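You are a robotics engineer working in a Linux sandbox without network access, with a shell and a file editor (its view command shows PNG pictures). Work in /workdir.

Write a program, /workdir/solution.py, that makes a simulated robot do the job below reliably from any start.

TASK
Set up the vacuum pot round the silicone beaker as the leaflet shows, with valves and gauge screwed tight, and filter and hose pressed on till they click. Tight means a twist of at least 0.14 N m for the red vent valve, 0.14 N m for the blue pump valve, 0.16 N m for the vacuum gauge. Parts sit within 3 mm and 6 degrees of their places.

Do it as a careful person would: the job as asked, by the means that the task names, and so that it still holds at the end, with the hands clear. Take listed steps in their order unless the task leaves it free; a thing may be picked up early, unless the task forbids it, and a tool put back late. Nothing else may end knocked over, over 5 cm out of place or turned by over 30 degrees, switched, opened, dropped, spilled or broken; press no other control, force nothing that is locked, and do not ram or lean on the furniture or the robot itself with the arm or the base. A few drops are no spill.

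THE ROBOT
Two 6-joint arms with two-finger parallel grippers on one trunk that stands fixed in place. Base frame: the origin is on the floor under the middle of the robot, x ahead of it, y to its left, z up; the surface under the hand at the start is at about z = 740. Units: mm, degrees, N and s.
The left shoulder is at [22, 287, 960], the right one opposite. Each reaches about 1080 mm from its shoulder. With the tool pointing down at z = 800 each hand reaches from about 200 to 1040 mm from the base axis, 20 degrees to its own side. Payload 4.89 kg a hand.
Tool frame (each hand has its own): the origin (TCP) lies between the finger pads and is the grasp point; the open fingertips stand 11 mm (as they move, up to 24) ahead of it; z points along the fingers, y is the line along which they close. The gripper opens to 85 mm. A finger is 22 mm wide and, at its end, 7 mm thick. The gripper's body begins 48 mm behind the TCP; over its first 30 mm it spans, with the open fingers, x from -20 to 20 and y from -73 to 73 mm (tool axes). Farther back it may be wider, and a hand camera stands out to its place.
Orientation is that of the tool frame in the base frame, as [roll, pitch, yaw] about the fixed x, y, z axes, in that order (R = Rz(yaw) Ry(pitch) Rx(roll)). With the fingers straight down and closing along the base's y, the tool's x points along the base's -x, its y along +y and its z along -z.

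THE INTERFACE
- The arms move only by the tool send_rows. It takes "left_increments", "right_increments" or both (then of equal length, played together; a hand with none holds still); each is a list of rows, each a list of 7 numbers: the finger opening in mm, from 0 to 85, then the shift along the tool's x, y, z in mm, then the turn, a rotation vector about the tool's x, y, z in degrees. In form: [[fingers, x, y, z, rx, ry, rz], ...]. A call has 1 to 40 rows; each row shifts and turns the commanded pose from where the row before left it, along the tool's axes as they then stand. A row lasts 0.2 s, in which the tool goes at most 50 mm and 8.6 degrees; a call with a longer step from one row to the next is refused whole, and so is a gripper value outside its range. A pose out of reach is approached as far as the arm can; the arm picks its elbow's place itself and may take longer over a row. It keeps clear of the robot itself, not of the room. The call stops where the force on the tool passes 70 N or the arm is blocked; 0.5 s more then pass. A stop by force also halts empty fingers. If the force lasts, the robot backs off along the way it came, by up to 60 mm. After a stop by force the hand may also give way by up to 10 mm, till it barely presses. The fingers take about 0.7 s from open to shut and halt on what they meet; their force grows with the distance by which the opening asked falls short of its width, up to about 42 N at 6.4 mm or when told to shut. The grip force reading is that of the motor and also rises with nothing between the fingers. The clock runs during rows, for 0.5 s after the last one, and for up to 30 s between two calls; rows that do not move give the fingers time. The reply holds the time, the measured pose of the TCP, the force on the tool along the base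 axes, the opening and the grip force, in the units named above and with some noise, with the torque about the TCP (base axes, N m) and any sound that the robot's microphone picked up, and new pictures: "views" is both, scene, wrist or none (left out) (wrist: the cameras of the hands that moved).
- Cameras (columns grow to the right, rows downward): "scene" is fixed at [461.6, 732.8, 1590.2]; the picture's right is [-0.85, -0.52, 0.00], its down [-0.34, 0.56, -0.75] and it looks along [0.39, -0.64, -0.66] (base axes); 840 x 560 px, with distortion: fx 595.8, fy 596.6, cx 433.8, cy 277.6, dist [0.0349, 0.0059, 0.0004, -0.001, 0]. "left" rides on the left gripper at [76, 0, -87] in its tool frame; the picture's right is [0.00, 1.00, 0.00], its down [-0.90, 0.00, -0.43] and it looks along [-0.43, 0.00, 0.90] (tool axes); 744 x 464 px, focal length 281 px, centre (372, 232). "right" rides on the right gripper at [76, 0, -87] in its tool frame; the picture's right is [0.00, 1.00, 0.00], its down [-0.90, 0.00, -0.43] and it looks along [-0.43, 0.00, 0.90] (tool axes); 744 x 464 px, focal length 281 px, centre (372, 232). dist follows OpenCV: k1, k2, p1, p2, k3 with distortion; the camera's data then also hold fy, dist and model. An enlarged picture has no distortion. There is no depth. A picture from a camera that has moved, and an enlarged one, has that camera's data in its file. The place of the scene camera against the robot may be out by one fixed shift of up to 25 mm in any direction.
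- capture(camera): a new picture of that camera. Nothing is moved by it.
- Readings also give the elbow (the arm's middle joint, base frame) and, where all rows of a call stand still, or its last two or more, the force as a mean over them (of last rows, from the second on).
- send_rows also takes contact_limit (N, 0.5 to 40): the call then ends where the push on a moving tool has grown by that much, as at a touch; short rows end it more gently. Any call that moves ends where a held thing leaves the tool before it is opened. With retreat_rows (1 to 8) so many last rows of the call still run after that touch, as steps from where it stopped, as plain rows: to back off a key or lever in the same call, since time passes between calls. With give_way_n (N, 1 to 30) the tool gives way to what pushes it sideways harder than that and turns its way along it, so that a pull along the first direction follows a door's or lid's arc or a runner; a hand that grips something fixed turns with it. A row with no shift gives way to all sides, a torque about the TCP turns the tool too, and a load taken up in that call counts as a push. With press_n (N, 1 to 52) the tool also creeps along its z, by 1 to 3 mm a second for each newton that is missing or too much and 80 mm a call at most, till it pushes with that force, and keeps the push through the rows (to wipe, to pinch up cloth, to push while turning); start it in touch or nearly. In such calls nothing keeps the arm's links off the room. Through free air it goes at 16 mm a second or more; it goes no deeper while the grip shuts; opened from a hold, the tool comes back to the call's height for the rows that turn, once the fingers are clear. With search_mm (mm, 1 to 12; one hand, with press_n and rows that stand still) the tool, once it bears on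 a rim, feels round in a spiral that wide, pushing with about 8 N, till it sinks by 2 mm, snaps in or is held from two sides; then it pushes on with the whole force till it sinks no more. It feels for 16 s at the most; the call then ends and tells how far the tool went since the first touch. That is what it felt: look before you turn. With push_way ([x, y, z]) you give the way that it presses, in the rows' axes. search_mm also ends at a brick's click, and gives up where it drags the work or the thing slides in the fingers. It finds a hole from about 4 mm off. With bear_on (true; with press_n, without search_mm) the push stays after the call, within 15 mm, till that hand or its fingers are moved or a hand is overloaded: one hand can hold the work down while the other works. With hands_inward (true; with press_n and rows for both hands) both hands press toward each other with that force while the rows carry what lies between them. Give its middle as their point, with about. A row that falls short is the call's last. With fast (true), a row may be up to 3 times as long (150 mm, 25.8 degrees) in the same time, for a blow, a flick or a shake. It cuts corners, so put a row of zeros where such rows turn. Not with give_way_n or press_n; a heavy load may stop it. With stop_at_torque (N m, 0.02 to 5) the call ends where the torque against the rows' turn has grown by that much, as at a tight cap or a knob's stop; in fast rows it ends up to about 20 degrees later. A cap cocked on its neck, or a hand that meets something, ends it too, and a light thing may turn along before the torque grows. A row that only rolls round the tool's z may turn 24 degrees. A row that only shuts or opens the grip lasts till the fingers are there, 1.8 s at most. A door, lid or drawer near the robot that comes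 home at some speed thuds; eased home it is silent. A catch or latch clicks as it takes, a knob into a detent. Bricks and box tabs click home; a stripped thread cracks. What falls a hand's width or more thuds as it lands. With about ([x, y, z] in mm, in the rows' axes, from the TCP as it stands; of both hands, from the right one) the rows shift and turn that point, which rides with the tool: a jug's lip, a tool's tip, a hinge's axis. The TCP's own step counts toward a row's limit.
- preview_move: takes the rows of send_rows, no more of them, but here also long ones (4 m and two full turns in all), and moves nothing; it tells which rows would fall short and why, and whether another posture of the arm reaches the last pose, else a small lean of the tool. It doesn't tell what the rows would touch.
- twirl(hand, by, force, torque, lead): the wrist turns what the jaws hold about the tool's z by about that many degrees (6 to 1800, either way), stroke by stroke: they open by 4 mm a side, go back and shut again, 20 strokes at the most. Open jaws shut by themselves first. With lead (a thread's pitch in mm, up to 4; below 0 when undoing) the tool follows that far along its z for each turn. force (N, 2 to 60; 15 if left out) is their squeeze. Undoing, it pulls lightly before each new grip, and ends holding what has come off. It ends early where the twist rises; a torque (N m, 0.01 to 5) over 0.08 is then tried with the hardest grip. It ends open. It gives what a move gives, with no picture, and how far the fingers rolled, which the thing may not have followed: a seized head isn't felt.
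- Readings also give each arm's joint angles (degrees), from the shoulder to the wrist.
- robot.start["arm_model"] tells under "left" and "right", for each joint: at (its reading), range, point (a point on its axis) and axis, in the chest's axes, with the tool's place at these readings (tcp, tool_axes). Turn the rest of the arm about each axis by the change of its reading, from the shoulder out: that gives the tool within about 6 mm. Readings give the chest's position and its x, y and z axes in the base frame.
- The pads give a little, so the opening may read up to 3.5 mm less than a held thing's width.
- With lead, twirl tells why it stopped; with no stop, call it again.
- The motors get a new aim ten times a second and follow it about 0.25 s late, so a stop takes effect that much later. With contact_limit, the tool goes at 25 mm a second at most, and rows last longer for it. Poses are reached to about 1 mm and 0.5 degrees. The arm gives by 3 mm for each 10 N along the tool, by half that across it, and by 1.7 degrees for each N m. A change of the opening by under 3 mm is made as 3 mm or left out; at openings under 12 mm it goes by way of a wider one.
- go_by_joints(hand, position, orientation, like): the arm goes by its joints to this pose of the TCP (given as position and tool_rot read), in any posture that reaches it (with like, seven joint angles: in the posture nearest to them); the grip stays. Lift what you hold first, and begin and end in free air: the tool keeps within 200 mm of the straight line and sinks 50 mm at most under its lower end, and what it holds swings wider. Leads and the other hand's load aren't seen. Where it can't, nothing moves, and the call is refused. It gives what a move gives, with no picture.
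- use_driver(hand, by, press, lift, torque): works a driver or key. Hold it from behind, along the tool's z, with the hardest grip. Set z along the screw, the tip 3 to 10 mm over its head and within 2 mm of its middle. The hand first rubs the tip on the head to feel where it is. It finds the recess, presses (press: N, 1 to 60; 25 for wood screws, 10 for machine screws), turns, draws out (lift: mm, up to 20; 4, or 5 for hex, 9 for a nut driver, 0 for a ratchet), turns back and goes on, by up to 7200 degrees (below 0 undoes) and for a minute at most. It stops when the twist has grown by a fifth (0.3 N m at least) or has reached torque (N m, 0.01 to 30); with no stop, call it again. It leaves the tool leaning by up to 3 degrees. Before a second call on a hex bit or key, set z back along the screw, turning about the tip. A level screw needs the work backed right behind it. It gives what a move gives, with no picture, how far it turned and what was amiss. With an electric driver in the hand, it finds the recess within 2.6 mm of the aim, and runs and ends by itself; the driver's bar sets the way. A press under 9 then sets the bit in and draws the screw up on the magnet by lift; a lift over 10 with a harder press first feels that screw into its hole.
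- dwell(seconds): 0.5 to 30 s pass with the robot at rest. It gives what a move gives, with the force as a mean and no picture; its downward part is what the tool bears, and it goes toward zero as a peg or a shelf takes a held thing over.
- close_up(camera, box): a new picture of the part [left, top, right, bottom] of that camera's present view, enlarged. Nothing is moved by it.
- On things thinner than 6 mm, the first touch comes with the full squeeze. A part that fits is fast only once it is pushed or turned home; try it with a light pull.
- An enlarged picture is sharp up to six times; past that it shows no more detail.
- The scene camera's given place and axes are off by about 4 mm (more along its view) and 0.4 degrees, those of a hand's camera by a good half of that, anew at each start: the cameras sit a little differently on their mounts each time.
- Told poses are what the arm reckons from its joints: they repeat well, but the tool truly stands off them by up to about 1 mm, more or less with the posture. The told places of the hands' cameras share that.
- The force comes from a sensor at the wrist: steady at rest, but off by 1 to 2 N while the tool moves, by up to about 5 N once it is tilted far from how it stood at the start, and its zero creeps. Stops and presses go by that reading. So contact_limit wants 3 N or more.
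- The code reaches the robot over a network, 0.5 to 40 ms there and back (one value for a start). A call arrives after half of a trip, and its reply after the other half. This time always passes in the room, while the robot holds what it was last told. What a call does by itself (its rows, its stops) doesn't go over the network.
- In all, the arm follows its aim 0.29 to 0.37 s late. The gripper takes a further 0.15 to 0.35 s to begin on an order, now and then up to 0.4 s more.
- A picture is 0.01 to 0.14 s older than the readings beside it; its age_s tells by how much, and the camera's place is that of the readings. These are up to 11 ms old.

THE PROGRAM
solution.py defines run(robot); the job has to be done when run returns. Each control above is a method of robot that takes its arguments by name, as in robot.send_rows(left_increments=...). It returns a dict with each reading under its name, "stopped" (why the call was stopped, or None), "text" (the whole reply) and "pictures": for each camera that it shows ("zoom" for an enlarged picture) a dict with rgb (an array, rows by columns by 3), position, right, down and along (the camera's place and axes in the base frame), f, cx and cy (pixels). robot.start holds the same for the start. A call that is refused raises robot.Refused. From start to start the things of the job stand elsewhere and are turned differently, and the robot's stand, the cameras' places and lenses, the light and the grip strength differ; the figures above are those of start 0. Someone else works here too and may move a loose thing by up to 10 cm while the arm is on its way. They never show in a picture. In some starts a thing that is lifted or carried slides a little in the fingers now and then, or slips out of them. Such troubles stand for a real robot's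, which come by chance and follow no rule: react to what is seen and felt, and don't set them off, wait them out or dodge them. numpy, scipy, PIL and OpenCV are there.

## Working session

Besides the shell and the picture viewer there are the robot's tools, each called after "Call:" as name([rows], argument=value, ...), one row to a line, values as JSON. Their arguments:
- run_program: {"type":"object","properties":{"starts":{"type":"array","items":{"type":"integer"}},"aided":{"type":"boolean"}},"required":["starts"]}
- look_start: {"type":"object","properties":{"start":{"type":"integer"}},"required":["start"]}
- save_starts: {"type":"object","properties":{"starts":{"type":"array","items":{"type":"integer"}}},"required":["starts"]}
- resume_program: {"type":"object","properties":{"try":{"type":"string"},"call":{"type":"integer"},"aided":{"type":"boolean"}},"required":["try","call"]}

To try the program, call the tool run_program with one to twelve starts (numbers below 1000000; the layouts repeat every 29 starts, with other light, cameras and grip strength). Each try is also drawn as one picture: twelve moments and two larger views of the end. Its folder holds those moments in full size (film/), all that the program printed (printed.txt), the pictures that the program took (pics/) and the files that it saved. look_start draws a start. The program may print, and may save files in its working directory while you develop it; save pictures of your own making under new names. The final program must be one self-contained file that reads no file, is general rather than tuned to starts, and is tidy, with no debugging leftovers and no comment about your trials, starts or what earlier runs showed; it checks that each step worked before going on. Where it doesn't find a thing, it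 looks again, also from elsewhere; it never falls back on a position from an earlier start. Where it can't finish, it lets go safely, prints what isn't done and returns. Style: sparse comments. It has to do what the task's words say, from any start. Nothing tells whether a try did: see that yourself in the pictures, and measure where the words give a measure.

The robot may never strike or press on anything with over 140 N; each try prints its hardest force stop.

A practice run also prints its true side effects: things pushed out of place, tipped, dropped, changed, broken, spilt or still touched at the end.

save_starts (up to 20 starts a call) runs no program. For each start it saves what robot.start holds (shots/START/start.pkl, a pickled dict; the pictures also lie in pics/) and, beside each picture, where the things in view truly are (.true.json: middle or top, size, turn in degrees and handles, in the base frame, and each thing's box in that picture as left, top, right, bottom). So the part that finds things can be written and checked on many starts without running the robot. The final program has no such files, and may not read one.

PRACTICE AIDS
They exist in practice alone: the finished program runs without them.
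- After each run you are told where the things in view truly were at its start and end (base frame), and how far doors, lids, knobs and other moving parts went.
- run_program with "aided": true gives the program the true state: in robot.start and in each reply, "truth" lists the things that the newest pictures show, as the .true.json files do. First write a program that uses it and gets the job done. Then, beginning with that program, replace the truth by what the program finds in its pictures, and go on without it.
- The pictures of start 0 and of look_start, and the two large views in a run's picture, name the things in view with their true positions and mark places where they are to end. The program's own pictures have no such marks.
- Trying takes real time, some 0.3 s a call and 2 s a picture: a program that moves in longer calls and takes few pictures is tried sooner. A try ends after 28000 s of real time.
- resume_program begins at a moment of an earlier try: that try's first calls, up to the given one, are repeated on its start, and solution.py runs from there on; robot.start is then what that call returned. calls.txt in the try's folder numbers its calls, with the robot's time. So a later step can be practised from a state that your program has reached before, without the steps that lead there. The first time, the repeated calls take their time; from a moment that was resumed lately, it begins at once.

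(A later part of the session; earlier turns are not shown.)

```bash
cd /workdir; cat src/h_*
```

```text
# ---------------------------------------------------------------- the job

SURVEY_HEIGHT = 1290.0
VIEWPOINTS = [(740, 460), (740, 230), (740, -30), (740, -260), (820, -130), (650, -130), (650, 110), (820, 110), (680, 350)]
PITCH, FREE_TURN = 1.35, 950  # the thread runs free for at least this many degrees
TWISTS = {"red valve": 0.22, "blue valve": 0.22, "gauge": 0.24}
PUSH_FITS = ("filter", "coupler")


@dataclass
class Landing:
    rest: float  # height of the part's foot over its seat when it is just set on
    missed: float  # and when it has missed
    sink: float  # this far below a miss it is surely on
    spacing: float
    beside: float = 0.0  # this far off the middle it surely stands on top of the stud or nipple


LANDINGS = {"beaker": Landing(0, 9.5, 5.2, 2.2), "gasket": Landing(0, 7, 3.8, 2.2), "lid": Landing(0, 7, 3.8, 2.2),
            **dict.fromkeys(TWISTS, Landing(4.2, 7.8, 2.0, 1.3, 3.5)), **dict.fromkeys(PUSH_FITS, Landing(3, 14, 2.4, 2.0, 7))}


@dataclass
class Held:
    name: str
    arm: Arm
    hold: Hold
    in_hand: np.ndarray
    origin: np.ndarray
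    shown: np.ndarray = None

    @property
    def pose(self):
        return self.arm.pose @ self.in_hand

    def tool_for(self, T):
        return T @ np.linalg.inv(self.in_hand)

    def fit(self, view, T):
        """Fits the part with the freedom that it has between the pads."""
        tool, axis, small = self.arm.pose, T[:3, 2], self.name in LYING
        across, pivot = tool[:3, 1], apply(tool, (fingertip(self.hold.width) - 7) * Z)
        sight = unit(pivot - view.eye)
        along = unit(np.cross(across, axis)) if abs(across @ axis) < 0.7 else tool[:3, 0]
        if small:  # too small to show its distance
            along = unit(np.cross(across, sight if abs(sight @ axis) > 0.87 else along))
        frame = np.c_[along, across, np.cross(along, across)]

        def fitted(T, play):
            spread = [play, 0.5, 0.2, 0.5, 0.4 * play, 0.5] if small else [play, 0.5, play, 2 if self.name == "gasket" else 0.5, 1.5 * play, 2]
            return fit_solids([view], SHAPES[self.name], T, spread, frame, pivot=pivot)

        near, far = fitted(fitted(T, 1.2).pose, 1.2), fitted(fitted(T, 5).pose, 1.2)
        return far if far.score > near.score + 0.04 else near


class Job:
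    def __init__(self, robot):
        self.arms = [Arm(robot, "left"), Arm(robot, "right")]
        self.cameras = {arm: Camera(arm) for arm in self.arms}
        self.scene = Scene()
        self.planner = Planner(self.scene, self.arms)
        self.held, self.done, self.clicked = None, [], {}

    # -------- moving

    def route(self, arm, goal):
        scene, other, opening = self.scene, self.other(arm), max(arm.opening, arm.width)
        room = Room(SURVEY_HEIGHT - 280, other.spheres(other.aim))
        if scene.low is not None:
            room = Room(scene.table, np.vstack([scene.spheres(), room.spheres]))
        if len(arm.load) and self.held.name == "coupler":
            return arm.route(arm.aim, goal, self.planner.hose_detours(arm, arm.aim, goal), room, opening, arm.load, False)
        return arm.route(arm.aim, goal, arm.detours(arm.aim, goal, room.table, len(arm.load)), room, opening, arm.load)

    def other(self, arm):
        return self.arms[1 - self.arms.index(arm)]

    def run_path(self, arm, path):
        if path is None:
            raise Trouble(f"no clear way for the {arm.name} arm")
        if not arm.play(path):
            raise Trouble(f"the {arm.name} arm stopped: {arm.reply['stopped']}")
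        arm.settle()

    def park(self, arm):
        if not arm.parked:
            self.run_path(arm, self.route(arm, arm.parking))

    def go(self, arm, goal):
        self.park(self.other(arm))
        self.run_path(arm, self.route(arm, goal))

    def let_go(self, arm, opening, standoff=STANDOFF):
        arm.grip(opening)
        arm.load, self.held = NO_SPHERES, None
        arm.line(backed(arm.aim, standoff), 12)
        arm.settle()

    # -------- looking

    def look_down(self, arm, eye, like):
        """Brings the empty hand's camera to eye, looking straight down, with the hand turned about as given."""
        self.park(self.other(arm))
        turns = np.array([leaning(towards, 25) for towards in range(0, 360, 15)])
        tools = pose(turns, eye - turns @ CAMERA_PLACE)
        costs = arm.strain(tools) + np.linalg.norm(turn_vector(turns @ like[:3, :3].T), axis=1) / 60
        for i in np.argsort(costs)[:min(4, np.isfinite(costs).sum())]:
            path = self.route(arm, tools[i])
            if path is not None:
                self.run_path(arm, path)
                return True
        return False

    def view_from(self, x, y):
        arm = self.arms[0 if y > 100 else 1]
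        arm.opening, camera = 85.0, self.cameras[arm]
        if not self.look_down(arm, np.array([x, y, SURVEY_HEIGHT]), arm.parking):
            return camera, None
        if not camera.calibrated:
            camera.calibrate()
        return camera, camera.look()

    def survey(self):
        """Finds the table, the parts and what else is in the way."""
        scene, views = self.scene, []
        for count, (x, y) in enumerate(2 * VIEWPOINTS):
            if count >= 4 and all(map(scene.sure_of, SHAPES)) or count >= len(VIEWPOINTS) and len(scene.poses) == len(SHAPES):
                break
            camera, view = self.view_from(x, y)
            if view is not None:
                views.append(view)
                scene.table = scene.table or table_height(camera, view)
                if scene.table:
                    scene.find(camera, view, SHAPES)
        if "pot" not in scene.poses:
            raise Trouble("the pot wasn't found")
        scene.measure_table(views)
        scene.first_places = {name: T[:2, 3] for name, T in scene.poses.items()}
        scene.note_clutter(views)

    def views_near(self, place):
        for x, y in sorted(VIEWPOINTS, key=lambda point: length(place - point)):
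            camera, view = self.view_from(x, y)
            if view is not None:
                yield camera, view

    def review(self, place):
        """Takes a new look at what lies round a place."""
        scene = self.scene
        for camera, view in self.views_near(place):
            names = [name for name in scene.loose() if length(scene.poses[name][:2, 3] - place) < 200
                     and not tumbled(name, scene.poses[name])]
            for name in names:
                scene.note(name, fit_resting([view], name, scene.poses[name], scene.things([name])))
            scene.find(camera, view, names)
            return scene.note_clutter([view], 300)

    def seek(self, name):
        """Looks for a lost part from above, first where it was last."""
        scene = self.scene
        place = scene.last_places.get(name, scene.poses["pot"][:2, 3])
        for reach in (170, 450) if name in scene.last_places and name not in LYING else ():
            fit = self.seek_tumbled(name, place, reach)
            if fit.score > max(SURE, scene.scores.get(name, 0)):
                scene.note(name, fit)
            if fit.score > (SURE + CLEAR) / 2:
                return
        for camera, view in self.views_near(place):
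            scene.find(camera, view, [name])
            if scene.sure_of(name):
                return
        if name not in scene.poses:
            raise Lost(f"the {name} wasn't found")

    def seek_tumbled(self, name, place, reach):
        """Looks from three sides for a part that may have come to rest at any tilt."""
        scene = self.scene
        fits = scene.resting_places([view for _, view in islice(self.views_near(place), 3)], name, place, reach)
        if not fits or fits[0].score < LIKELY:
            return best([])
        around = points_round(name, fits[0].pose, 25)
        views = [camera.look(around) for camera, _ in islice(self.views_near(fits[0].pose[:2, 3]), 3)]
        return best(fit_tumbled(views, name, fit.pose, scene.things([name])) for fit in fits[:4])

    def locate(self, arm, name):
        """Looks closely at a loose part before it is taken."""
        scene, camera = self.scene, self.cameras[arm]
        expected, others = scene.poses[name], scene.things([name])
        view = camera.look(points_round(name, expected, 12))
        rise = 2.0 if radius_of(name) > 25 else 0.5
        fit = fit_resting([view], name, fit_resting([view], name, expected, others, rise=rise).pose, others, shift=2, rise=rise)
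        if fit.score < (CLEAR if name in LYING else SURE):
            fit = best([fit, scene.search(camera, camera.look(), name, scene.table, others)])
        if fit.score < LIKELY:
            scene.forget(name)
            raise Moved(f"the {name} is gone from its place")
        if radius_of(name) > 25 and fit.score > SURE and name not in scene.last_places:
            scene.raise_table(np.clip(0.7 * (fit.pose[2, 3] - scene.table), -3, 3))
        scene.note(name, fit)
        if distance_between(name, expected, fit.pose) > 9:
            raise Moved(f"the {name} has moved")
        return fit.pose

    def see_held(self, view):
        """Follows the part if it has slid in the fingers since it last showed."""
        held = self.held
        before = held.arm.pose @ held.shown
        fit = held.fit(view, before)
        if fit.score < LIKELY:
            raise Trouble(f"the {held.name} doesn't show as it should in the fingers")
        points = SPHERES[held.name][:, :3]
        old, new = apply(before, points), apply(fit.pose, points)
        slide = np.linalg.norm(view.project(new) - view.project(old), axis=1) * view.depth(old) / view.focal
        if slide[view.sees(old, hand=False)].max(initial=0) > (1.6 if held.name in LYING else 1.0):
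            shown = np.linalg.inv(held.arm.pose) @ fit.pose
            held.in_hand, held.shown = shown @ np.linalg.inv(held.shown) @ held.in_hand, shown
            held.arm.load = spheres_of(held.name, held.in_hand)

    def see_support(self, name, views):
        """Measures where the part's seat is."""
        scene, (support, place) = self.scene, SEATS[name]
        in_view = [(SHAPES[self.held.name], self.held.pose)] if self.held else []
        base = "lid" if name in PUSH_FITS else support
        if name == "lid" and self.held:
            fit = fit_solids(views, GASKET_UNDER_LID, scene.poses[base], [3, 3, 0.5, 0, 0, 0], others=in_view)
            fit.score *= 1.4
        else:
            riders = [rider for rider in TWISTS if rider in self.done and base == "lid"]
            solids = SHAPES[base] + [replace(solid, a=solid.a + SEATS[rider][1], b=solid.b + SEATS[rider][1])
                                     for rider in riders for solid in SHAPES[rider]]
            fit = fit_solids(views, solids, scene.poses[base], [3, 3, 1, 0, 0, 3 * (base != "gasket")],
                             others=scene.things([base, *riders]) + in_view, pivot=scene.poses[base][:3, 3])
        if fit.score < 0.3:
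            return False
        scene.note(base, fit)
        if base == "lid":
            T = scene.poses[support]
            near = [solid for solid in SHAPES[support] if length((solid.a - place)[:2]) < 1 and solid.rb < 30]
            fit = fit_solids(views, near, T, [0.7, 0.7, 0.5, 0, 0, 0], others=scene.things([support]) + in_view)
            if fit.score > LIKELY:
                scene.note(support, fit)
        return True

    def find_stack(self, camera, view):
        """Searches the view for the pot, by what lies on top of it."""
        scene = self.scene
        top = next(name for name in ("lid", "gasket", "pot") if name == "pot" or name in scene.built)
        old = scene.poses[top]
        in_view = [(SHAPES[self.held.name], self.held.pose)] if self.held else []
        fit = scene.search(camera, view, top, old[2, 3], in_view)
        if fit.score < LIKELY:
            return False
        scene.note("pot", Fit(fit.pose @ np.linalg.inv(old) @ scene.poses["pot"], fit.score))
        if top == "gasket":
            guesses = [upright(scene.poses["pot"][:3, 3], yaw) for yaw in range(0, 180, 4)]
            scene.poses["pot"] = best_guess(view, "pot", guesses, scene.things(["pot"]) + in_view).pose
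        return True

    def seek_stack(self):
        if not any(self.find_stack(camera, view) for camera, view in self.views_near(self.scene.poses["pot"][:2, 3])):
            raise Lost("the pot wasn't found")

    def inspect(self, name, views):
        """Checks that the part sits on its seat, and notes it as built if so."""
        scene, rest, missed = self.scene, LANDINGS[name].rest, LANDINGS[name].missed
        if name != "gasket" and not self.see_support(name, views):
            raise Trouble(f"what the {name} sits on doesn't show")
        seat, others = scene.seat(name), scene.things([name])
        fit = fit_resting(views, name, scene.poses[name], others, shift=2, rise=2.5)
        offset = fit.pose[:3, 3] - seat
        highest = missed + 2 if name in TWISTS else (rest + missed) / 2 + 1
        sits = fit.score > 0.3 and length(offset[:2]) < (6 if radius_of(name) > 80 else 4) and offset[2] < highest
        if name in scene.built:
            scene.built.remove(name)
        if not sits:
            scene.note(name, fit) if fit.score > LIKELY else scene.forget(name)
            raise Trouble(f"the {name} doesn't sit right")
        height = np.clip(offset[2], 0, rest)
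        level = upright(np.r_[middle_of(name, fit.pose)[:2], seat[2] + height], azimuth(fit.pose[:3, 0]))
        scene.note(name, fit_resting(views, name, level, others, shift=1))
        scene.built.append(name)

    # -------- handling

    def take(self, name, plan):
        scene, arm, hold = self.scene, plan.arm, plan.grasp.hold
        arm.opening = hold.opening
        self.go(arm, backed(plan.grasp.tool, STANDOFF))
        expected, T = scene.poses[name], self.locate(arm, name)
        tool = resting(name, T) @ np.linalg.inv(resting(name, expected)) @ plan.grasp.tool
        self.planner.failed.append(tool)
        self.reach(arm, tool)
        if not -4 < arm.grip(hold.squeeze) - hold.width < 2.5:
            self.let_go(arm, hold.opening)
            scene.doubt = T[:2, 3]
            raise Trouble(f"the grip on the {name} has the wrong width")
        view = self.cameras[arm].look(points_round(name, T, 12))
        fit = fit_resting([view], name, T, scene.things([name]), shift=2, rise=0.2)
        T = fit.pose if fit.score > LIKELY else T
        self.held = Held(name, arm, hold, np.linalg.inv(arm.pose) @ T, T)
        self.held.shown = np.linalg.inv(arm.pose) @ self.held.fit(view, T).pose
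        arm.load = spheres_of(name, self.held.in_hand)
        scene.forget(name)
        arm.sounds = ""
        arm.line(shifted(arm.aim, self.way_out(arm) if tumbled(name, T) else LIFT * Z), 8)
        self.check_grip()

    def way_out(self, arm):
        """The clearest straight line for lifting a part off what it leans on."""
        room, shares = self.planner.room(arm), np.linspace(0.1, 1, 10)[:, None]
        ways = [90 * unit(Z + slope * heading(towards)) for slope in (0, 0.3, 1, 3) for towards in range(0, 360, 30)]
        return max(ways, key=lambda way: arm.clearance(shifted(arm.aim, shares * way), room, load=arm.load).clip(-50, 8).mean() + way[2] / 45)

    def reach(self, arm, tool):
        """Goes in along the fingers, feeling for anything in the way."""
        start = arm.aim
        stops = [start, backed(tool, length((start - tool)[:3, 3]) - 8), backed(tool, 12), tool]
        arm.play(np.concatenate([between(A, B, step, 3) for A, B, step in zip(stops, stops[1:], (4, 4, 2))]), contact_limit=6)
        if length((arm.pose - tool)[:3, 3]) > 3:
            arm.line(stops[1], 12)
            self.scene.doubt = tool[:2, 3]
            raise Trouble("something is in the fingers' way")

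    def check_grip(self):
        if not self.holding():
            raise Trouble(f"the {self.held.name} has left the fingers")

    def holding(self):
        held = self.held
        return held.arm.width > held.hold.width - 4 and "left the tool" not in held.arm.reply["text"]

    def carry(self, T):
        self.go(self.held.arm, self.held.tool_for(T))
        self.check_grip()

    def lower(self, T, limit=4.5):
        """Lowers the held part towards T till it bears; tells how far above T it is then."""
        self.held.arm.line(self.held.tool_for(T), 1.2, contact_limit=limit)
        self.check_grip()
        return self.held.pose[2, 3] - T[2, 3]

    def put_down(self, goal):
        held, scene = self.held, self.scene
        self.carry(shifted(goal, LIFT * Z))
        self.see_held(self.cameras[held.arm].look(points_round(held.name, held.pose, 12)))
        held.arm.line(held.tool_for(shifted(goal, 8 * Z)), 4, contact_limit=6)
        self.lower(shifted(goal, -5 * Z))
        scene.note(held.name, Fit(goal, SURE))
        held.arm.grip(held.hold.width + 4)  # so close, the pads keep it from rolling off
        held.arm.rest(5)
        self.let_go(held.arm, held.hold.opening)
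        if held.name == "coupler":
            scene.doubt = goal[:2, 3]

    def hover(self, name, goal):
        """Brings the held part just over its seat, by sight. Returns its pose on the seat."""
        held, scene = self.held, self.scene
        arm, camera = held.arm, self.cameras[held.arm]
        for _ in range(3):
            self.carry(shifted(goal, hover_of(name) * Z))
            views = [camera.look()]
            self.see_held(views[0])
            if self.see_support(name, views):
                break
            if not self.find_stack(camera, views[0]):
                scene.stack_lost = True
                raise Trouble("the pot is gone from its place")
            cost, goal = self.planner.goal_for(arm, name, arm.pose, held.pose, held.hold.opening, *self.planner.seats(name))
            if not np.isfinite(cost):
                raise Trouble(f"no way to put the {name} on")
        else:
            raise Trouble(f"what the {name} goes on doesn't show")
        goal = pose(goal[:3, :3], scene.seat(name))
        arm.line(held.tool_for(shifted(goal, (hover_of(name) - 10) * Z)), 5)
        if not arm.line(held.tool_for(shifted(goal, (LANDINGS[name].missed + 9) * Z)), 5, contact_limit=8):
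            raise Trouble(f"the {name} has met something on its way down")
        arm.settle()
        views.append(camera.look(np.vstack([points_round(name, T, 15) for T in (held.pose, goal)])))
        self.see_held(views[1])
        self.see_support(name, views)
        return pose(goal[:3, :3], scene.seat(name))

    def touch(self, T, above, below):
        """Brings the held part over T and lowers it till it bears; tells its height over T."""
        arm, start = self.held.arm, self.held.tool_for(shifted(T, above * Z))
        clear = shifted(arm.aim, max(0, start[2, 3] - arm.aim[2, 3]) * Z)
        arm.play(np.concatenate([between(arm.aim, clear, 3, 3), between(clear, start, 3, 3)]))
        return self.lower(shifted(T, -below * Z)) - below

    def set_on(self, name, goal):
        """Lowers the held part onto its seat, feeling round if it misses."""
        landing, goal = LANDINGS[name], self.hover(name, goal)
        sight = azimuth(goal[:3, 3] - apply(self.held.arm.pose, CAMERA_PLACE))
        along, across, missed = heading(sight), heading(sight + 90), landing.missed
        if landing.beside:
            missed = self.touch(shifted(goal, landing.beside * across), missed + 9, 6)
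        below = landing.missed - landing.rest + 5 - missed
        for i, j in sorted(product(range(-3, 4), repeat=2), key=lambda step: np.hypot(step[0] + 0.1, 1.6 * step[1]))[:21]:
            if self.touch(shifted(goal, landing.spacing * (i * along + j * across)), missed + 4, below) < missed - landing.sink:
                return
        raise Trouble(f"the {name} doesn't go on")

    def push_on(self, arm):
        """Pushes the held part down its nipple, which leads it sideways."""
        home = arm.pose[2, 3] - (self.held.pose[2, 3] - self.scene.seat(self.held.name)[2])
        for limit, depth in ((10, 2), (25, 11)):
            arm.line(pose(arm.aim[:3, :3], np.r_[arm.pose[:2, 3], arm.aim[2, 3]]))
            if not arm.clicked:
                arm.line(shifted(arm.aim, (home - depth - arm.aim[2, 3]) * Z), 1.0, contact_limit=limit)

    def put_on(self, name):
        """Takes the part from the table and leaves it on its seat."""
        scene = self.scene
        if name not in scene.poses:
            self.seek(name)
        if scene.doubt is not None:
            self.review(scene.doubt)
            scene.doubt = None
        plan = self.planner.bring(name)
        self.take(name, plan)
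        if not plan.final:
            self.put_down(plan.goal)
            self.planner.failed.pop()
            raise Moved(f"the {name} now lies where it is easier to take")
        arm, held = plan.arm, self.held
        self.set_on(name, plan.goal)
        if name in PUSH_FITS:
            self.push_on(arm)
            self.clicked[name] = arm.clicked
        scene.note(name, Fit(upright(scene.seat(name) + LANDINGS[name].rest * Z, azimuth(held.pose[:3, 0])), SURE))
        scene.built.append(name)
        self.let_go(arm, held.hold.opening)
        if name not in (*TWISTS, *PUSH_FITS):
            self.look_over(arm, name)

    def look_over(self, arm, name):
        scene, camera = self.scene, self.cameras[arm]
        views = [camera.look()]
        if self.look_down(arm, scene.seat(name) + (height_of(name) + 190) * Z, arm.aim):
            views.append(camera.look(points_round("pot", shifted(scene.poses["pot"], 90 * Z), 10)))
        self.inspect(name, views)

    def press(self, name):
        """Pushes the part home with the shut fingertips."""
        top = height_of(name) * Z

        def tool_at(lean):
            R = leaning(0, lean)
            return pose(R, top - R @ [-8 * (lean > 0), 0, fingertip(0)])

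        arm, (tool,) = self.planner.stroke(name, tool_at, 0, [1])
        arm.opening = 0.0
        self.go(arm, backed(shifted(tool, self.scene.poses[name][:3, 3]), SHORT_STANDOFF))
        if not self.see_support(name, [self.cameras[arm].look()]):
            raise Trouble(f"what the {name} sits on doesn't show")
        tool = shifted(tool, self.scene.poses[name][:3, 3])
        arm.line(shifted(tool, 8 * Z), 8)
        arm.sounds = ""
        arm.line(shifted(tool, -18 * Z), 1.0, contact_limit=38)
        arm.play(np.concatenate([between(arm.aim, shifted(tool, 8 * Z), 8, 3), between(shifted(tool, 8 * Z), backed(tool, SHORT_STANDOFF), 8, 3)]))
        self.clicked[name] = arm.clicked
        if not arm.clicked:
            arm.opening = 85.0
            self.look_over(arm, name)
            raise Trouble(f"the {name} hasn't clicked")

    def screw(self, name):
        """Turns the part down, stroke by stroke, till the wrist feels the twist asked for."""
        scene, hold = self.scene, STANDING_HOLDS[name]
        arm, tools = self.planner.stroke(name, lambda lean: pinch(leaning(0, lean), hold.at * Z, hold.floor, hold.width),
                                         hold.opening, [31, 25, 19, 13, 7])
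        arm.opening, views = hold.opening, []
        for tool in tools[[min(22, len(tools) - 1), 0]]:
            self.go(arm, backed(shifted(tool, scene.poses[name][:3, 3]), SHORT_STANDOFF))
            views.append(self.cameras[arm].look(points_round(name, scene.poses[name], 35)))
        self.inspect(name, views)
        foot, span = scene.poses[name][:3, 3], SWING * (len(tools) - 1)
        tools = shifted(tools, foot)
        self.reach(arm, tools[0])
        for turned in range(0, 2000, span):
            arm.rest()
            zero = arm.reading("wrist_torque")[2]
            if abs(arm.grip(0) - hold.width) > 3:
                self.let_go(arm, hold.opening, SHORT_STANDOFF)
                scene.built.remove(name)
                scene.forget(name)
                raise Trouble(f"the grip on the {name} has the wrong width")
            angles = np.array([a for a in range(0, span + 1, 2) if a % SWING == 0 or turned + a > FREE_TURN])
            if self.tighten(arm, name, foot, angles, zero):
                scene.poses[name] = upright(np.r_[foot[:2], scene.seat(name)[2]])
                return self.let_go(arm, hold.opening, SHORT_STANDOFF)
            arm.grip(hold.opening)
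            reached = np.linalg.norm((tools - arm.aim)[:, :3, :3], axis=(1, 2)).argmin()
            rolls = angle_between(tools[0, :3, 2], -Z) < 1
            arm.play(np.concatenate([between(arm.aim, tools[reached], 5, SWING), tools[reached::-2 if rolls else -1], tools[:1]]))
        self.let_go(arm, hold.opening, SHORT_STANDOFF)
        raise Trouble(f"the {name} doesn't get tight")

    def tighten(self, arm, name, foot, angles, zero):
        """One stroke, bearing down so that the lid stays put; tells whether the twist has reached its aim."""
        stroke = upright(foot - np.outer(1.2 + PITCH * angles / 360, Z), -angles) @ shifted(arm.aim, -foot)
        ran = arm.play(stroke, stop_at_torque=0.08)
        if not ran:
            arm.line(shifted(arm.aim, -2 * Z))
        for count in range(12):
            arm.rest()
            twist = arm.reading("wrist_torque")[2] - zero
            if twist >= TWISTS[name]:
                return True
            step = about(foot, -np.clip(40 * (TWISTS[name] - twist), 2, 4) * Z) @ arm.aim
            if twist < 0.08 and (ran or count > 3) or not arm.follows(np.array([arm.aim, step])) or not arm.play(step[None]):
                break
        return False

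    # -------- the steps

    def recover(self):
        """Empties the hand after a mishap."""
        held, scene = self.held, self.scene
        if held and not self.holding():
            scene.doubt = scene.last_places[held.name] = held.pose[:2, 3]
            held.arm.load, self.held = NO_SPHERES, None
        elif held:
            held.arm.line(shifted(held.arm.aim, 20 * Z), 6)
            self.put_down(held.origin)
        if scene.stack_lost:
            self.seek_stack()
            scene.stack_lost = False

    def mount(self, name):
        failures = 0
        while name not in self.done:
            try:
                self.recover()
                if name not in self.scene.built:
                    self.put_on(name)
                if name in TWISTS:
                    self.screw(name)
                elif name in PUSH_FITS and not self.clicked[name]:
                    self.press(name)
                self.done.append(name)
            except Trouble as trouble:
                print(f"{name}: {trouble}")
                failures += trouble.weight
                if failures > 12:
                    raise

    def finish(self):
        """Lets go of anything held and takes the hands away."""
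        try:
            self.recover()
        except Trouble:
            if self.held:
                self.held.arm.line(shifted(self.held.arm.aim, -300 * Z), 3, contact_limit=5)
                self.let_go(self.held.arm, self.held.hold.opening)
        for arm in self.arms:
            try:
                self.park(arm)
            except Trouble:
                arm.line(backed(arm.aim, STANDOFF), 10, contact_limit=10)


def run(robot):
    job = Job(robot)
    try:
        job.survey()
        for name in SEATS:
            job.mount(name)
    except (Trouble, robot.Refused) as trouble:
        print(f"Stopped, as {trouble}. Not done: {', '.join(name for name in SEATS if name not in job.done)}.")
    job.finish()
```

Call:
run_program(starts=[177,178,179,180,181,182], aided=true)

```text
start 177: the program ran to its end; ended at 776 s after 455 calls; force stops 0; side effects: none; picture: runs/045_start177/film.png
truly, at the start (base frame, mm): vacuum pot middle [735.0, 8.0, 929.0], turned -166.0 degrees; silicone beaker middle [652.0, -176.0, 918.0], turned -173.0 degrees; rubber gasket middle [935.0, 290.0, 887.0], turned -87.0 degrees; acrylic lid middle [704.0, 305.0, 899.0], turned 1.0 degrees; red vent valve middle [648.0, -256.0, 891.0], turned 167.0 degrees; blue pump valve middle [1023.0, -74.0, 891.0], turned 129.0 degrees; vacuum gauge middle [751.0, -223.0, 897.0], turned 124.0 degrees; air filter middle [892.0, -251.0, 887.0], turned 157.0 degrees; blue hose coupler middle [922.0, -196.0, 887.0], turned 114.0 degrees
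truly, at the end (base frame, mm): vacuum pot middle [735.0, 8.0, 929.0], turned -166.0 degrees; silicone beaker middle [735.0, 9.0, 926.0], turned -176.0 degrees; rubber gasket middle [735.0, 8.0, 982.0], turned -87.0 degrees; acrylic lid middle [735.0, 7.0, 1005.0], turned 13.0 degrees; red vent valve middle [677.0, -6.0, 1029.0], turned -175.0 degrees; blue pump valve middle [969.0, -45.0, 891.0], turned 129.0 degrees; vacuum gauge middle [751.0, -223.0, 897.0], turned 124.0 degrees; air filter middle [892.0, -251.0, 887.0], turned 157.0 degrees; blue hose coupler middle [922.0, -195.0, 887.0], turned 124.0 degrees
beaker: the right arm stopped: stopped in row 22 (right hand): the held thing left the tool; the commanded pose is now the measured one
red valve: dropped
blue valve: dropped
blue valve: something is in the fingers' way
blue valve: something is in the fingers' way
blue valve: something is in the fingers' way
blue valve: something is in the fingers' way
blue valve: something is in the fingers' way
blue valve: something is in the fingers' way
Stopped, as something is in the fingers' way. Not done: blue valve, gauge, filter, coupler.

start 178: the program ran to its end; ended at 1695 s after 907 calls; force stops 0; side effects: none; picture: runs/045_start178/film.png
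truly, at the start (base frame, mm): vacuum pot middle [743.0, 59.0, 929.0], turned -94.0 degrees; silicone beaker middle [584.0, -144.0, 918.0], turned -142.0 degrees; rubber gasket middle [890.0, 320.0, 887.0], turned -90.0 degrees; acrylic lid middle [668.0, 437.0, 899.0], turned 98.0 degrees; red vent valve middle [756.0, -207.0, 891.0], turned 160.0 degrees; blue pump valve middle [604.0, -2.0, 891.0], turned -78.0 degrees; vacuum gauge middle [922.0, -97.0, 897.0], turned 26.0 degrees; air filter middle [673.0, -194.0, 887.0], turned -94.0 degrees; blue hose coupler middle [672.0, -125.0, 887.0], turned 166.0 degrees; gauge block middle [805.0, -120.0, 885.0], turned -90.0 degrees
truly, at the end (base frame, mm): vacuum pot middle [743.0, 59.0, 929.0], turned -94.0 degrees; silicone beaker middle [744.0, 58.0, 926.0], turned -142.0 degrees; rubber gasket middle [743.0, 58.0, 982.0], turned -89.0 degrees; acrylic lid middle [742.0, 58.0, 1005.0], turned -95.0 degrees; red vent valve middle [747.0, 118.0, 1029.0], turned 170.0 degrees; blue pump valve middle [737.0, -1.0, 1029.0], turned -171.0 degrees; air filter middle [673.0, -194.0, 887.0], turned -94.0 degrees; blue hose coupler middle [667.0, -117.0, 886.0], turned 151.0 degrees
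red valve: dropped
blue valve: dropped
gauge: dropped
gauge: the gauge has moved
gauge: the grip on the gauge has the wrong width
gauge: the grip on the gauge has the wrong width
gauge: the grip on the gauge has the wrong width
gauge: the gauge is gone from its place
gauge: the gauge is gone from its place
gauge: the gauge is gone from its place
gauge: the gauge is gone from its place
Stopped, as the gauge is gone from its place. Not done: gauge, filter, coupler.

start 179: the program ran to its end; ended at 1009 s after 487 calls; force stops 0; side effects: none; picture: runs/045_start179/film.png
truly, at the start (base frame, mm): vacuum pot middle [655.0, 30.0, 929.0], turned -89.0 degrees; silicone beaker middle [809.0, -69.0, 918.0], turned 138.0 degrees; rubber gasket middle [859.0, 377.0, 887.0], turned 102.0 degrees; acrylic lid middle [624.0, 370.0, 899.0], turned 178.0 degrees; red vent valve middle [740.0, 212.0, 891.0], turned 131.0 degrees; blue pump valve middle [609.0, -211.0, 891.0], turned -152.0 degrees; vacuum gauge middle [941.0, -84.0, 897.0], turned 35.0 degrees; air filter middle [939.0, -186.0, 887.0], turned 69.0 degrees; blue hose coupler middle [827.0, 46.0, 887.0], turned 8.0 degrees
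truly, at the end (base frame, mm): vacuum pot middle [655.0, 30.0, 929.0], turned -89.0 degrees; silicone beaker middle [655.0, 30.0, 926.0], turned 139.0 degrees; rubber gasket middle [655.0, 30.0, 982.0], turned 102.0 degrees; acrylic lid middle [654.0, 31.0, 1005.0], turned -88.0 degrees; red vent valve middle [652.0, 91.0, 1029.0], turned -8.0 degrees; blue pump valve middle [657.0, -29.0, 1029.0], turned -177.0 degrees; vacuum gauge middle [683.0, 48.0, 1029.0], turned 139.0 degrees; air filter middle [939.0, -186.0, 887.0], turned 69.0 degrees; blue hose coupler middle [827.0, 46.0, 887.0], turned 21.0 degrees; long mould wall middle [756.0, -530.0, 777.0], turned 0.0 degrees
gasket: the gasket has moved
red valve: dropped
blue valve: dropped
blue valve: the blue valve now lies where it is easier to take
blue valve: the right arm stopped: stopped in row 27 (right hand): the held thing left the tool; the commanded pose is now the measured one
blue valve: the right arm stopped: stopped in row 21 (right hand): the held thing left the tool; the commanded pose is now the measured one
gauge: dropped
gauge: the grip on the gauge has the wrong width
gauge: no way to take the gauge
gauge: no way to take the gauge
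gauge: no way to take the gauge
gauge: no way to take the gauge
gauge: no way to take the gauge
Stopped, as no way to take the gauge. Not done: gauge, filter, coupler.

start 180: the program ran to its end; ended at 1257 s after 614 calls; force stops 0; side effects: vp valve was dropped, not set down; vp vent was dropped, not set down; vp gauge was dropped, not set down; picture: runs/045_start180/film.png
truly, at the start (base frame, mm): vacuum pot middle [663.0, 104.0, 929.0], turned 179.0 degrees; silicone beaker middle [635.0, -45.0, 918.0], turned 35.0 degrees; rubber gasket middle [870.0, 352.0, 887.0], turned -88.0 degrees; acrylic lid middle [633.0, 328.0, 899.0], turned -26.0 degrees; red vent valve middle [604.0, -195.0, 891.0], turned -148.0 degrees; blue pump valve middle [538.0, -108.0, 891.0], turned -34.0 degrees; vacuum gauge middle [625.0, -127.0, 897.0], turned 6.0 degrees; air filter middle [766.0, -40.0, 887.0], turned 170.0 degrees; blue hose coupler middle [922.0, -41.0, 887.0], turned -12.0 degrees; gauge block middle [805.0, -120.0, 885.0], turned -90.0 degrees
truly, at the end (base frame, mm): vacuum pot middle [663.0, 104.0, 929.0], turned 179.0 degrees; silicone beaker middle [663.0, 105.0, 926.0], turned 34.0 degrees; rubber gasket middle [663.0, 103.0, 982.0], turned -88.0 degrees; acrylic lid middle [662.0, 103.0, 1005.0], turned 0.0 degrees; red vent valve middle [602.0, 104.0, 1029.0], turned -115.0 degrees; blue pump valve middle [722.0, 103.0, 1029.0], turned 155.0 degrees; vacuum gauge middle [662.0, 103.0, 1038.0], turned 19.0 degrees; air filter middle [602.0, 104.0, 1059.0], turned -46.0 degrees; blue hose coupler middle [726.0, 107.0, 1059.0], turned -38.0 degrees
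red valve: dropped
red valve: the red valve now lies where it is easier to take
blue valve: dropped
blue valve: the blue valve now lies where it is easier to take
gauge: dropped
filter: dropped
coupler: dropped
coupler: the coupler now lies where it is easier to take
Stopped, as test over. Not done: .

start 181: the program ran to its end; ended at 2002 s after 1755 calls; force stops 0; side effects: none; picture: runs/045_start181/film.png
truly, at the start (base frame, mm): vacuum pot middle [651.0, 28.0, 929.0], turned 20.0 degrees; silicone beaker middle [713.0, -190.0, 918.0], turned -90.0 degrees; rubber gasket middle [890.0, 270.0, 887.0], turned -90.0 degrees; acrylic lid middle [665.0, 296.0, 899.0], turned -106.0 degrees; red vent valve middle [567.0, -266.0, 891.0], turned 140.0 degrees; blue pump valve middle [627.0, -174.0, 891.0], turned 82.0 degrees; vacuum gauge middle [965.0, -186.0, 897.0], turned 165.0 degrees; air filter middle [833.0, 29.0, 887.0], turned -142.0 degrees; blue hose coupler middle [842.0, -254.0, 887.0], turned -145.0 degrees; gauge block middle [805.0, -170.0, 885.0], turned -90.0 degrees
truly, at the end (base frame, mm): vacuum pot middle [651.0, 28.0, 929.0], turned 20.0 degrees; silicone beaker middle [650.0, 28.0, 926.0], turned -90.0 degrees; rubber gasket middle [650.0, 29.0, 982.0], turned -88.0 degrees; acrylic lid middle [649.0, 29.0, 1005.0], turned 20.0 degrees; red vent valve middle [593.0, 8.0, 1029.0], turned -159.0 degrees; blue pump valve middle [706.0, 50.0, 1029.0], turned 47.0 degrees; air filter middle [741.0, -3.0, 896.0], turned -147.0 degrees; blue hose coupler middle [842.0, -254.0, 887.0], turned -130.0 degrees
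gasket: the gasket has moved
red valve: dropped
blue valve: dropped
gauge: dropped
gauge: the gauge doesn't sit right
gauge: the gauge now lies where it is easier to take
gauge: the gauge now lies where it is easier to take
gauge: the gauge now lies where it is easier to take
filter: dropped
filter: the filter is gone from its place
filter: the filter is gone from its place
filter: the filter is gone from its place
filter: the filter is gone from its place
filter: no way to take the filter
filter: the filter is gone from its place
filter: the filter is gone from its place
filter: the filter is gone from its place
filter: the filter is gone from its place
filter: the filter is gone from its place
Stopped, as the filter is gone from its place. Not done: filter, coupler.

start 182: the program ran to its end; ended at 1763 s after 929 calls; force stops 0; side effects: none; picture: runs/045_start182/film.png
truly, at the start (base frame, mm): vacuum pot middle [812.0, 23.0, 929.0], turned -89.0 degrees; silicone beaker middle [611.0, -84.0, 918.0], turned -145.0 degrees; rubber gasket middle [927.0, 279.0, 887.0], turned -89.0 degrees; acrylic lid middle [707.0, 328.0, 899.0], turned -101.0 degrees; red vent valve middle [666.0, 157.0, 891.0], turned -99.0 degrees; blue pump valve middle [977.0, -171.0, 891.0], turned -138.0 degrees; vacuum gauge middle [670.0, 11.0, 897.0], turned 84.0 degrees; air filter middle [764.0, -223.0, 887.0], turned -88.0 degrees; blue hose coupler middle [780.0, -148.0, 887.0], turned -152.0 degrees
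truly, at the end (base frame, mm): vacuum pot middle [812.0, 23.0, 929.0], turned -90.0 degrees; silicone beaker middle [811.0, 22.0, 926.0], turned -146.0 degrees; rubber gasket middle [812.0, 23.0, 982.0], turned -87.0 degrees; acrylic lid middle [811.0, 23.0, 1005.0], turned -91.0 degrees; red vent valve middle [812.0, 83.0, 1029.0], turned -125.0 degrees; blue pump valve middle [809.0, -37.0, 1029.0], turned 42.0 degrees; vacuum gauge middle [811.0, 23.0, 1038.0], turned -147.0 degrees; air filter middle [812.0, 83.0, 1059.0], turned -62.0 degrees; blue hose coupler middle [838.0, -3.0, 1067.0], turned 39.0 degrees
red valve: dropped
blue valve: dropped
blue valve: the blue valve has moved
blue valve: the blue valve now lies where it is easier to take
gauge: dropped
gauge: the gauge now lies where it is easier to take
gauge: the gauge now lies where it is easier to take
filter: dropped
coupler: dropped
coupler: the coupler hasn't clicked
coupler: the coupler hasn't clicked
coupler: the coupler hasn't clicked
coupler: the coupler hasn't clicked
coupler: the coupler hasn't clicked
coupler: the coupler hasn't clicked
Stopped, as the coupler hasn't clicked. Not done: coupler.
```

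```bash
cd /workdir; cat dev/tr.sh; cat dev/trace.py; cat dev/pics.py; dev/tr.sh 045_start177 "DONE red" "zzzz" | head -70
```

```text
#!/bin/sh
# tr.sh RUN from to
sed -n "/$2/,/${3:-^END}/p" runs/$1/trace.txt | grep -v '!! take\|!! screw\|!! mount\|ok put_down\|!! seek' | sed 's/ support True/ sup/; s/stopped in row/row/; s/(right hand): //; s/(left hand): //; s/; the commanded.*on[e]*'"'"'//; s/ tilt 0.0//; s/\.0,/,/g; s/\.0\]/]/g; s/\.0 t/ t/; s/  */ /g' | cut -c1-170 | awk '/ lower /{printf "%s",substr($0,index($0,"lower")+5,index($0," F ")-index($0,"lower")-5); n=1; next} {if(n)print ""; n=0; print}' | grep -v "stroke True False"


# ---- development trace
import time as _time, traceback as _tb, pickle as _pk
np.set_printoptions(precision=1, suppress=True, linewidth=220)
_NAMES={'pot':'vacuum pot','beaker':'silicone beaker','gasket':'rubber gasket','lid':'acrylic lid','red valve':'red vent valve','blue valve':'blue pump valve','gauge':'vacuum gauge','filter':'air filter','coupler':'blue hose coupler'}
class _R:
    def __init__(s,r): s.r=r; s.start=r.start; s.Refused=r.Refused; s.n=0; s.t=0; s.truth={}; s.f=open('trace.txt','w'); s.g=open('rows.txt','w')
    def log(s,*a): print('[%d %.0f]'%(s.n,s.t),*a,file=s.f,flush=True)
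    def __getattr__(s,k):
        def call(**kw):
            r=getattr(s.r,k)(**kw); s.n+=1; s.t=r.get('clock',s.t)
            for t in r.get('truth',None) or []: s.truth[t['name']]=t
            x=[(l[:17]+' touch' if 'as much as was asked' in l else l[:110]) for l in r['text'].split('\n') if k=='send_rows' and not l.startswith(('left_','right_','clock','chest')) and 'joints allow' not in l]
            x=[l for l in x if not l.endswith('touch') or 'contact_limit' not in kw or kw['contact_limit']>5]
            if k=='send_rows':
                a='left' if 'left_increments' in kw else 'right'; R=np.array(kw[a+'_increments'])
                print(s.n,a[0],len(R),'g%.0f'%R[-1,0],R[:,1:].sum(0),'|',np.array(r[a+'_position']),np.array(r[a+'_tool_rot']),'F',np.array(r[a+'_wrist_force']),'T',r[a+'_wrist_torque'],'w',r[a+'_gripper_width'],r[a+'_grasp_force'],file=s.g,flush=True)
            if x:
                a='left' if 'left_increments' in kw else 'right'; s.log('    >',a,x,'F',np.array(r[a+'_wrist_force']),'w',r[a+'_gripper_width'])
            return r
        return call
def _d(name,T):
    t=_rob.truth.get(_NAMES[name]); m=middle_of(name,T)
    return '%s %s yaw %.0f tilt %.1f'%(name,np.r_[m[:2],T[2,3]],azimuth(T[:3,0 if stands(T) else 2]),angle_between(T[:3,2],Z))+(' TRUE %s %s y%s t%s'%(t['centre'][:2],t['foot_top_z'][0],t['yaw'],t['tilt']) if t else '')
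def _wrap(cls,name,after=None,before=None):
    f=getattr(cls,name)
    def g(self,*a,**k):
        b=before(self,*a,**k) if before else None
        try: r=f(self,*a,**k)
        except Trouble as e: _rob.log('  !!',name,e); raise
        if after: after(self,r,b,*a,**k)
        return r
    setattr(cls,name,g)
_last=[None]; _views=[]
_fs=fit_solids
def fit_solids(*a,**k):
    r=_fs(*a,**k); _last.append(r.score); return r
def _sc(n): return ' '.join('%.2f'%x for x in _last[n:])
def _n(self,*a,**k): return len(_last)
def _tool(t): return 'lean %.0f tw %.0f %s'%(angle_between(t[:3,2],-Z),azimuth(-t[:3,2]) if t[2,2]>-.999 else azimuth(-t[:3,0]),'hi' if t[2,0]>=-1e-6 else 'lo')
def _plan(self,p,b,name):
    T=self.scene.poses[name]; a=p.grasp.tool
    _rob.log('PLAN',name,'' if p.final else 'SHUNT %s'%p.goal[:3,3],p.arm.name,'%.1f'%p.cost,'w',p.grasp.hold.width,p.grasp.hold.opening,'pick',_tool(a),'place',_tool(p.goal@np.linalg.inv(T)@a),'yaw %.0f'%azimuth(p.goal[:3,0]))
_wrap(Planner,'bring',_plan,lambda s,name:_pk.dump(s.scene.__dict__,open('scene%d.pkl'%_rob.n,'wb')))
_wrap(Planner,'stroke',lambda s,r,b,name,*a:_rob.log('STROKE',name,r[0].name,len(r[1]),_tool(r[1][0])))
def _survey(s,r,b):
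    _rob.log('table %.1f'%s.scene.table,[ (c.calibrated,apply(c.mount_error,CAMERA_PLACE)-CAMERA_PLACE) for c in s.cameras.values()])
    for n,T in s.scene.poses.items(): _rob.log('  %.2f'%s.scene.scores[n],_d(n,T))
    _pk.dump(s.scene.__dict__,open('scene.pkl','wb'))
_wrap(Job,'survey',_survey)
_wrap(Job,'locate',lambda s,r,b,arm,name:_rob.log('  locate',_sc(b[0]),'by',(r-b[1])[:3,3],_d(name,r)),lambda s,arm,name:(len(_last),s.scene.poses[name]))
_wrap(Job,'take',lambda s,r,b,name,plan:_rob.log('  took %.2f'%_last[-5],'shown',_hf[0],'w',s.held.arm.width,_d(name,s.held.origin),'F',s.held.arm.reading('wrist_force')))
_hf=[None]
_wrap(Held,'fit',lambda s,r,b,v,T:_hf.__setitem__(0,'%.2f %s %.1f'%(r.score,(r.pose-T)[:3,3]@s.arm.pose[:3,:3],angle_between(r.pose[:3,2],T[:3,2]))))
_wrap(Job,'see_held',lambda s,r,b,v:_rob.log('  held',_hf[0],'' if s.held.in_hand is b else 'SLID',_d(s.held.name,s.held.pose)),lambda s,v:s.held.in_hand)
_wrap(Job,'see_support',lambda s,r,b,name,v:_rob.log('  support',r,_sc(b[0]),'by',s.scene.seat(name)-b[1],'seat',s.scene.seat(name),_d(SEATS[name][0],s.scene.poses[SEATS[name][0]])),lambda s,name,v:(len(_last),s.scene.seat(name)))
def _low(s,r,b,T,*a):
    h=s.held; _rob.log('  lower',h.pose[:3,3]-(s.scene.seat(h.name) if SEATS[h.name][0] in s.scene.poses else 0),'F',h.arm.reading('wrist_force')-b)
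_wrap(Job,'lower',_low,lambda s,*a:s.held.arm.reading('wrist_force'))
_wrap(Job,'inspect',lambda s,r,b,name,v:_rob.log('  inspect',_sc(b),'off',s.scene.poses[name][:3,3]-s.scene.seat(name),_d(name,s.scene.poses[name])),_n)
_wrap(Job,'tighten',lambda s,r,b,arm,name,foot,angles,zero:_rob.log('  stroke',_rob.n-b<5,r,'calls',_rob.n-b,'twist %.2f zero %.2f'%(arm.reading('wrist_torque')[2],zero),'F',arm.reading('wrist_force'),'w',arm.width,_d('lid',s.scene.poses['lid']).split('TRUE')[1]),lambda *a:_rob.n)
_wrap(Scene,'resting_places',lambda s,r,b,views,name,place,reach:_rob.log('  places',' '.join('%.2f%s'%(f.score,middle_of(name,f.pose).round()) for f in r[:4])),lambda s,views,name,place,reach:_pk.dump((s.__dict__,[v.call for v in views],name,place,reach,_rob.truth.get(_NAMES[name])),open('fall%d.pkl'%_rob.n,'wb')))
_wrap(Job,'seek_tumbled',lambda s,r,b,name,place,reach:_rob.log('  tumbled',reach,'%.2f'%r.score,_d(name,r.pose)))
for _k in ('way_out','review','seek','seek_stack','put_down','press','find_stack'): _wrap(Job,_k,lambda s,r,b,*a,_k=_k:_rob.log('  ok',_k,r))
_wrap(Job,'mount',lambda s,r,b,name:_rob.log('DONE',name,'cpu %.0f'%_time.process_time()))
_po=Job.push_on
def _push(s,arm):
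    _po(s,arm); _rob.log('  pushed',arm.clicked,s.held.pose[:3,3]-s.scene.seat(s.held.name),'F',arm.reading('wrist_force'))
Job.push_on=_push
_wrap(Job,'put_on'); _wrap(Job,'screw')
_wrap(Arm,'settle',lambda s,r,b:(_rob.log('    drift',(s.pose-b)[:3,3],turn_vector(s.pose[:3,:3]@b[:3,:3].T)) if length((s.pose-b)[:3,3])>3 else 0),lambda s:s.aim)
_wrap(Job,'reach',lambda s,r,b,arm,tool:length((arm.pose-tool)[:3,3])>1.2 and _rob.log('  reached',(arm.pose-tool)[:3,3]))
_lk=Camera.look
def _look(self,points=None):
    v=_lk(self,points); v.call=_rob.n; _views.append(dict(call=_rob.n,arm=self.arm.name,tool=v.tool,opening=v.opening,err=self.mount_error,tint=self.tint)); _pk.dump(_views,open('views.pkl','wb')); return v
Camera.look=_look
_run=run
def run(robot):
    global _rob
    _rob=_R(robot); _pk.dump(robot.start,open('start.pkl','wb'))
    try: _run(_rob)
    except Exception: _rob.log(_tb.format_exc()); raise
    _rob.log('END cpu %.0f'%_time.process_time())
from lib import *
ims=[]; d=None
for a in sys.argv[2:]:
    if ':' in a: d,a=a.split(':')
    im=load(pic_of(d,int(a)))['rgb']; cv2.putText(im,f'{d}:{a}',(5,20),0,.7,(255,255,0),2); ims.append(im)
c=int(sys.argv[1]); k=min(1,1500/744/c); sheet([cv2.resize(i,None,fx=k,fy=k,interpolation=cv2.INTER_AREA) for i in ims],c)
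[294 531] DONE red valve cpu 141
[294 531] PLAN blue valve SHUNT [ 659.3 -134.8 890.9] right 6.9 w 54.0 70.0 pick lean 45 tw -142 hi place lean 45 tw -142 hi yaw -56
[296 541] drift [2.7 0.2 1.9] [ 0.3 0. -0.2]
[299 546] locate 0.81 0.82 by [ 2.1 0.5 -0.1] blue valve [1023.8 -75. 890.7] yaw -51 tilt 90.0 TRUE [1023, -74] 878.0 y129 t90
[303 555] took 0.75 shown 0.75 [-0. 0. 0.1] 0.0 w 53.2 blue valve [1023.7 -74.8 890.7] yaw -51 tilt 90.0 TRUE [1024, -74] 908.0 y58 t90 F [-1.1 0.1 0.3]
[304 561] DROP blue valve 14 44 [ 933.7 -70.3 1056.1]
[305 562] > right ['heard: thud'] F [-0.6 0.1 1.4] w 68.4
[308 566] !! put_down dropped
[308 566] !! put_on dropped
[327 577] ok seek None
[341 580] ok review None
[341 580] PLAN blue valve SHUNT [ 655.6 -173.6 891. ] right 19.2 w 26.8 42 pick lean 45 tw -139 hi place lean 45 tw -139 hi yaw 43
[344 599] locate 0.70 0.70 by [2.3 0.6 0. ] blue valve [968.8 -45.9 890.9] yaw 39 tilt 89.9 TRUE [969, -45] 873.0 y129 t90
[345 603] > right ['row 17 touch'] F [-1.5 -1.3 4.1] w 42.6
[346 605] !! reach something is in the fingers' way
[346 605] !! put_on something is in the fingers' way
[360 609] ok review None
[360 609] PLAN blue valve SHUNT [ 656.2 -174.3 890.9] right 19.9 w 26.8 42 pick lean 30 tw -137 lo place lean 30 tw -137 lo yaw 43
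[367 629] locate 0.54 0.54 0.17 0.23 0.25 0.19 0.19 by [-0.1 0.1 -0.1] blue valve [969.7 -45.7 890.6] yaw 38 tilt 89.7 TRUE [969, -45] 873.0 y129 t90
[368 634] > right ['row 17 touch'] F [-0.8 -1.3 2.9] w 42.2
[369 636] !! reach something is in the fingers' way
[369 636] !! put_on something is in the fingers' way
[383 645] ok review None
[383 645] PLAN blue valve SHUNT [ 655.5 -173.5 890.9] right 22.6 w 26.8 42 pick lean 45 tw -140 hi place lean 45 tw -140 hi yaw 40
[386 666] locate 0.73 0.73 by [1.7 0.9 0. ] blue valve [968.7 -45.6 890.5] yaw 39 tilt 89.6 TRUE [969, -45] 873.0 y129 t90
[387 671] > right ['row 17 touch'] F [-1.3 0.7 4.1] w 42.6
[388 672] !! reach something is in the fingers' way
[388 672] !! put_on something is in the fingers' way
[402 676] ok review None
[402 676] PLAN blue valve SHUNT [ 656.1 -174.3 890.8] right 24.6 w 26.8 42 pick lean 30 tw -137 lo place lean 30 tw -137 lo yaw 41
[405 698] locate 0.53 0.56 by [3. 2.9 0.2] blue valve [970.4 -44.8 890.4] yaw 39 tilt 89.5 TRUE [969, -45] 873.0 y129 t90
[406 703] > right ['row 18 touch'] F [-1.8 -0.8 3.5] w 42.2
[407 704] !! reach something is in the fingers' way
[407 704] !! put_on something is in the fingers' way
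[422 711] ok review None
[422 711] PLAN blue valve SHUNT [ 655.5 -173.6 890.8] right 26.3 w 26.8 42 pick lean 45 tw -139 hi place lean 45 tw -139 hi yaw 39
[425 732] locate 0.75 0.75 by [-0.4 -0.6 0. ] blue valve [968.8 -45.5 890.2] yaw 39 tilt 89.5 TRUE [969, -45] 873.0 y129 t90
[426 736] > right ['row 17 touch'] F [-0.1 0.3 3.8] w 42.2
[427 737] !! reach something is in the fingers' way
[427 737] !! put_on something is in the fingers' way
[442 741] ok review None
[442 741] PLAN blue valve SHUNT [ 655.8 -173.9 890.8] right 28.1 w 26.8 42 pick lean 30 tw -138 lo place lean 30 tw -138 lo yaw 39
[451 762] locate 0.49 0.51 0.14 0.25 0.27 0.20 0.19 0.06 0.14 by [3.6 1.8 0.1] blue valve [969.7 -44.4 890.2] yaw 41 tilt 89.5 TRUE [969, -45] 873.0 y129 t90
[452 768] > right ['row 17 touch'] F [-0.8 -0.7 3.5] w 42.6
[453 770] !! reach something is in the fingers' way
[453 770] !! put_on something is in the fingers' way
[455 776] drift [ 1.2 -1.5 -2.8] [ 0.1 -0.1 0.1]
[455 776] END cpu 250
```

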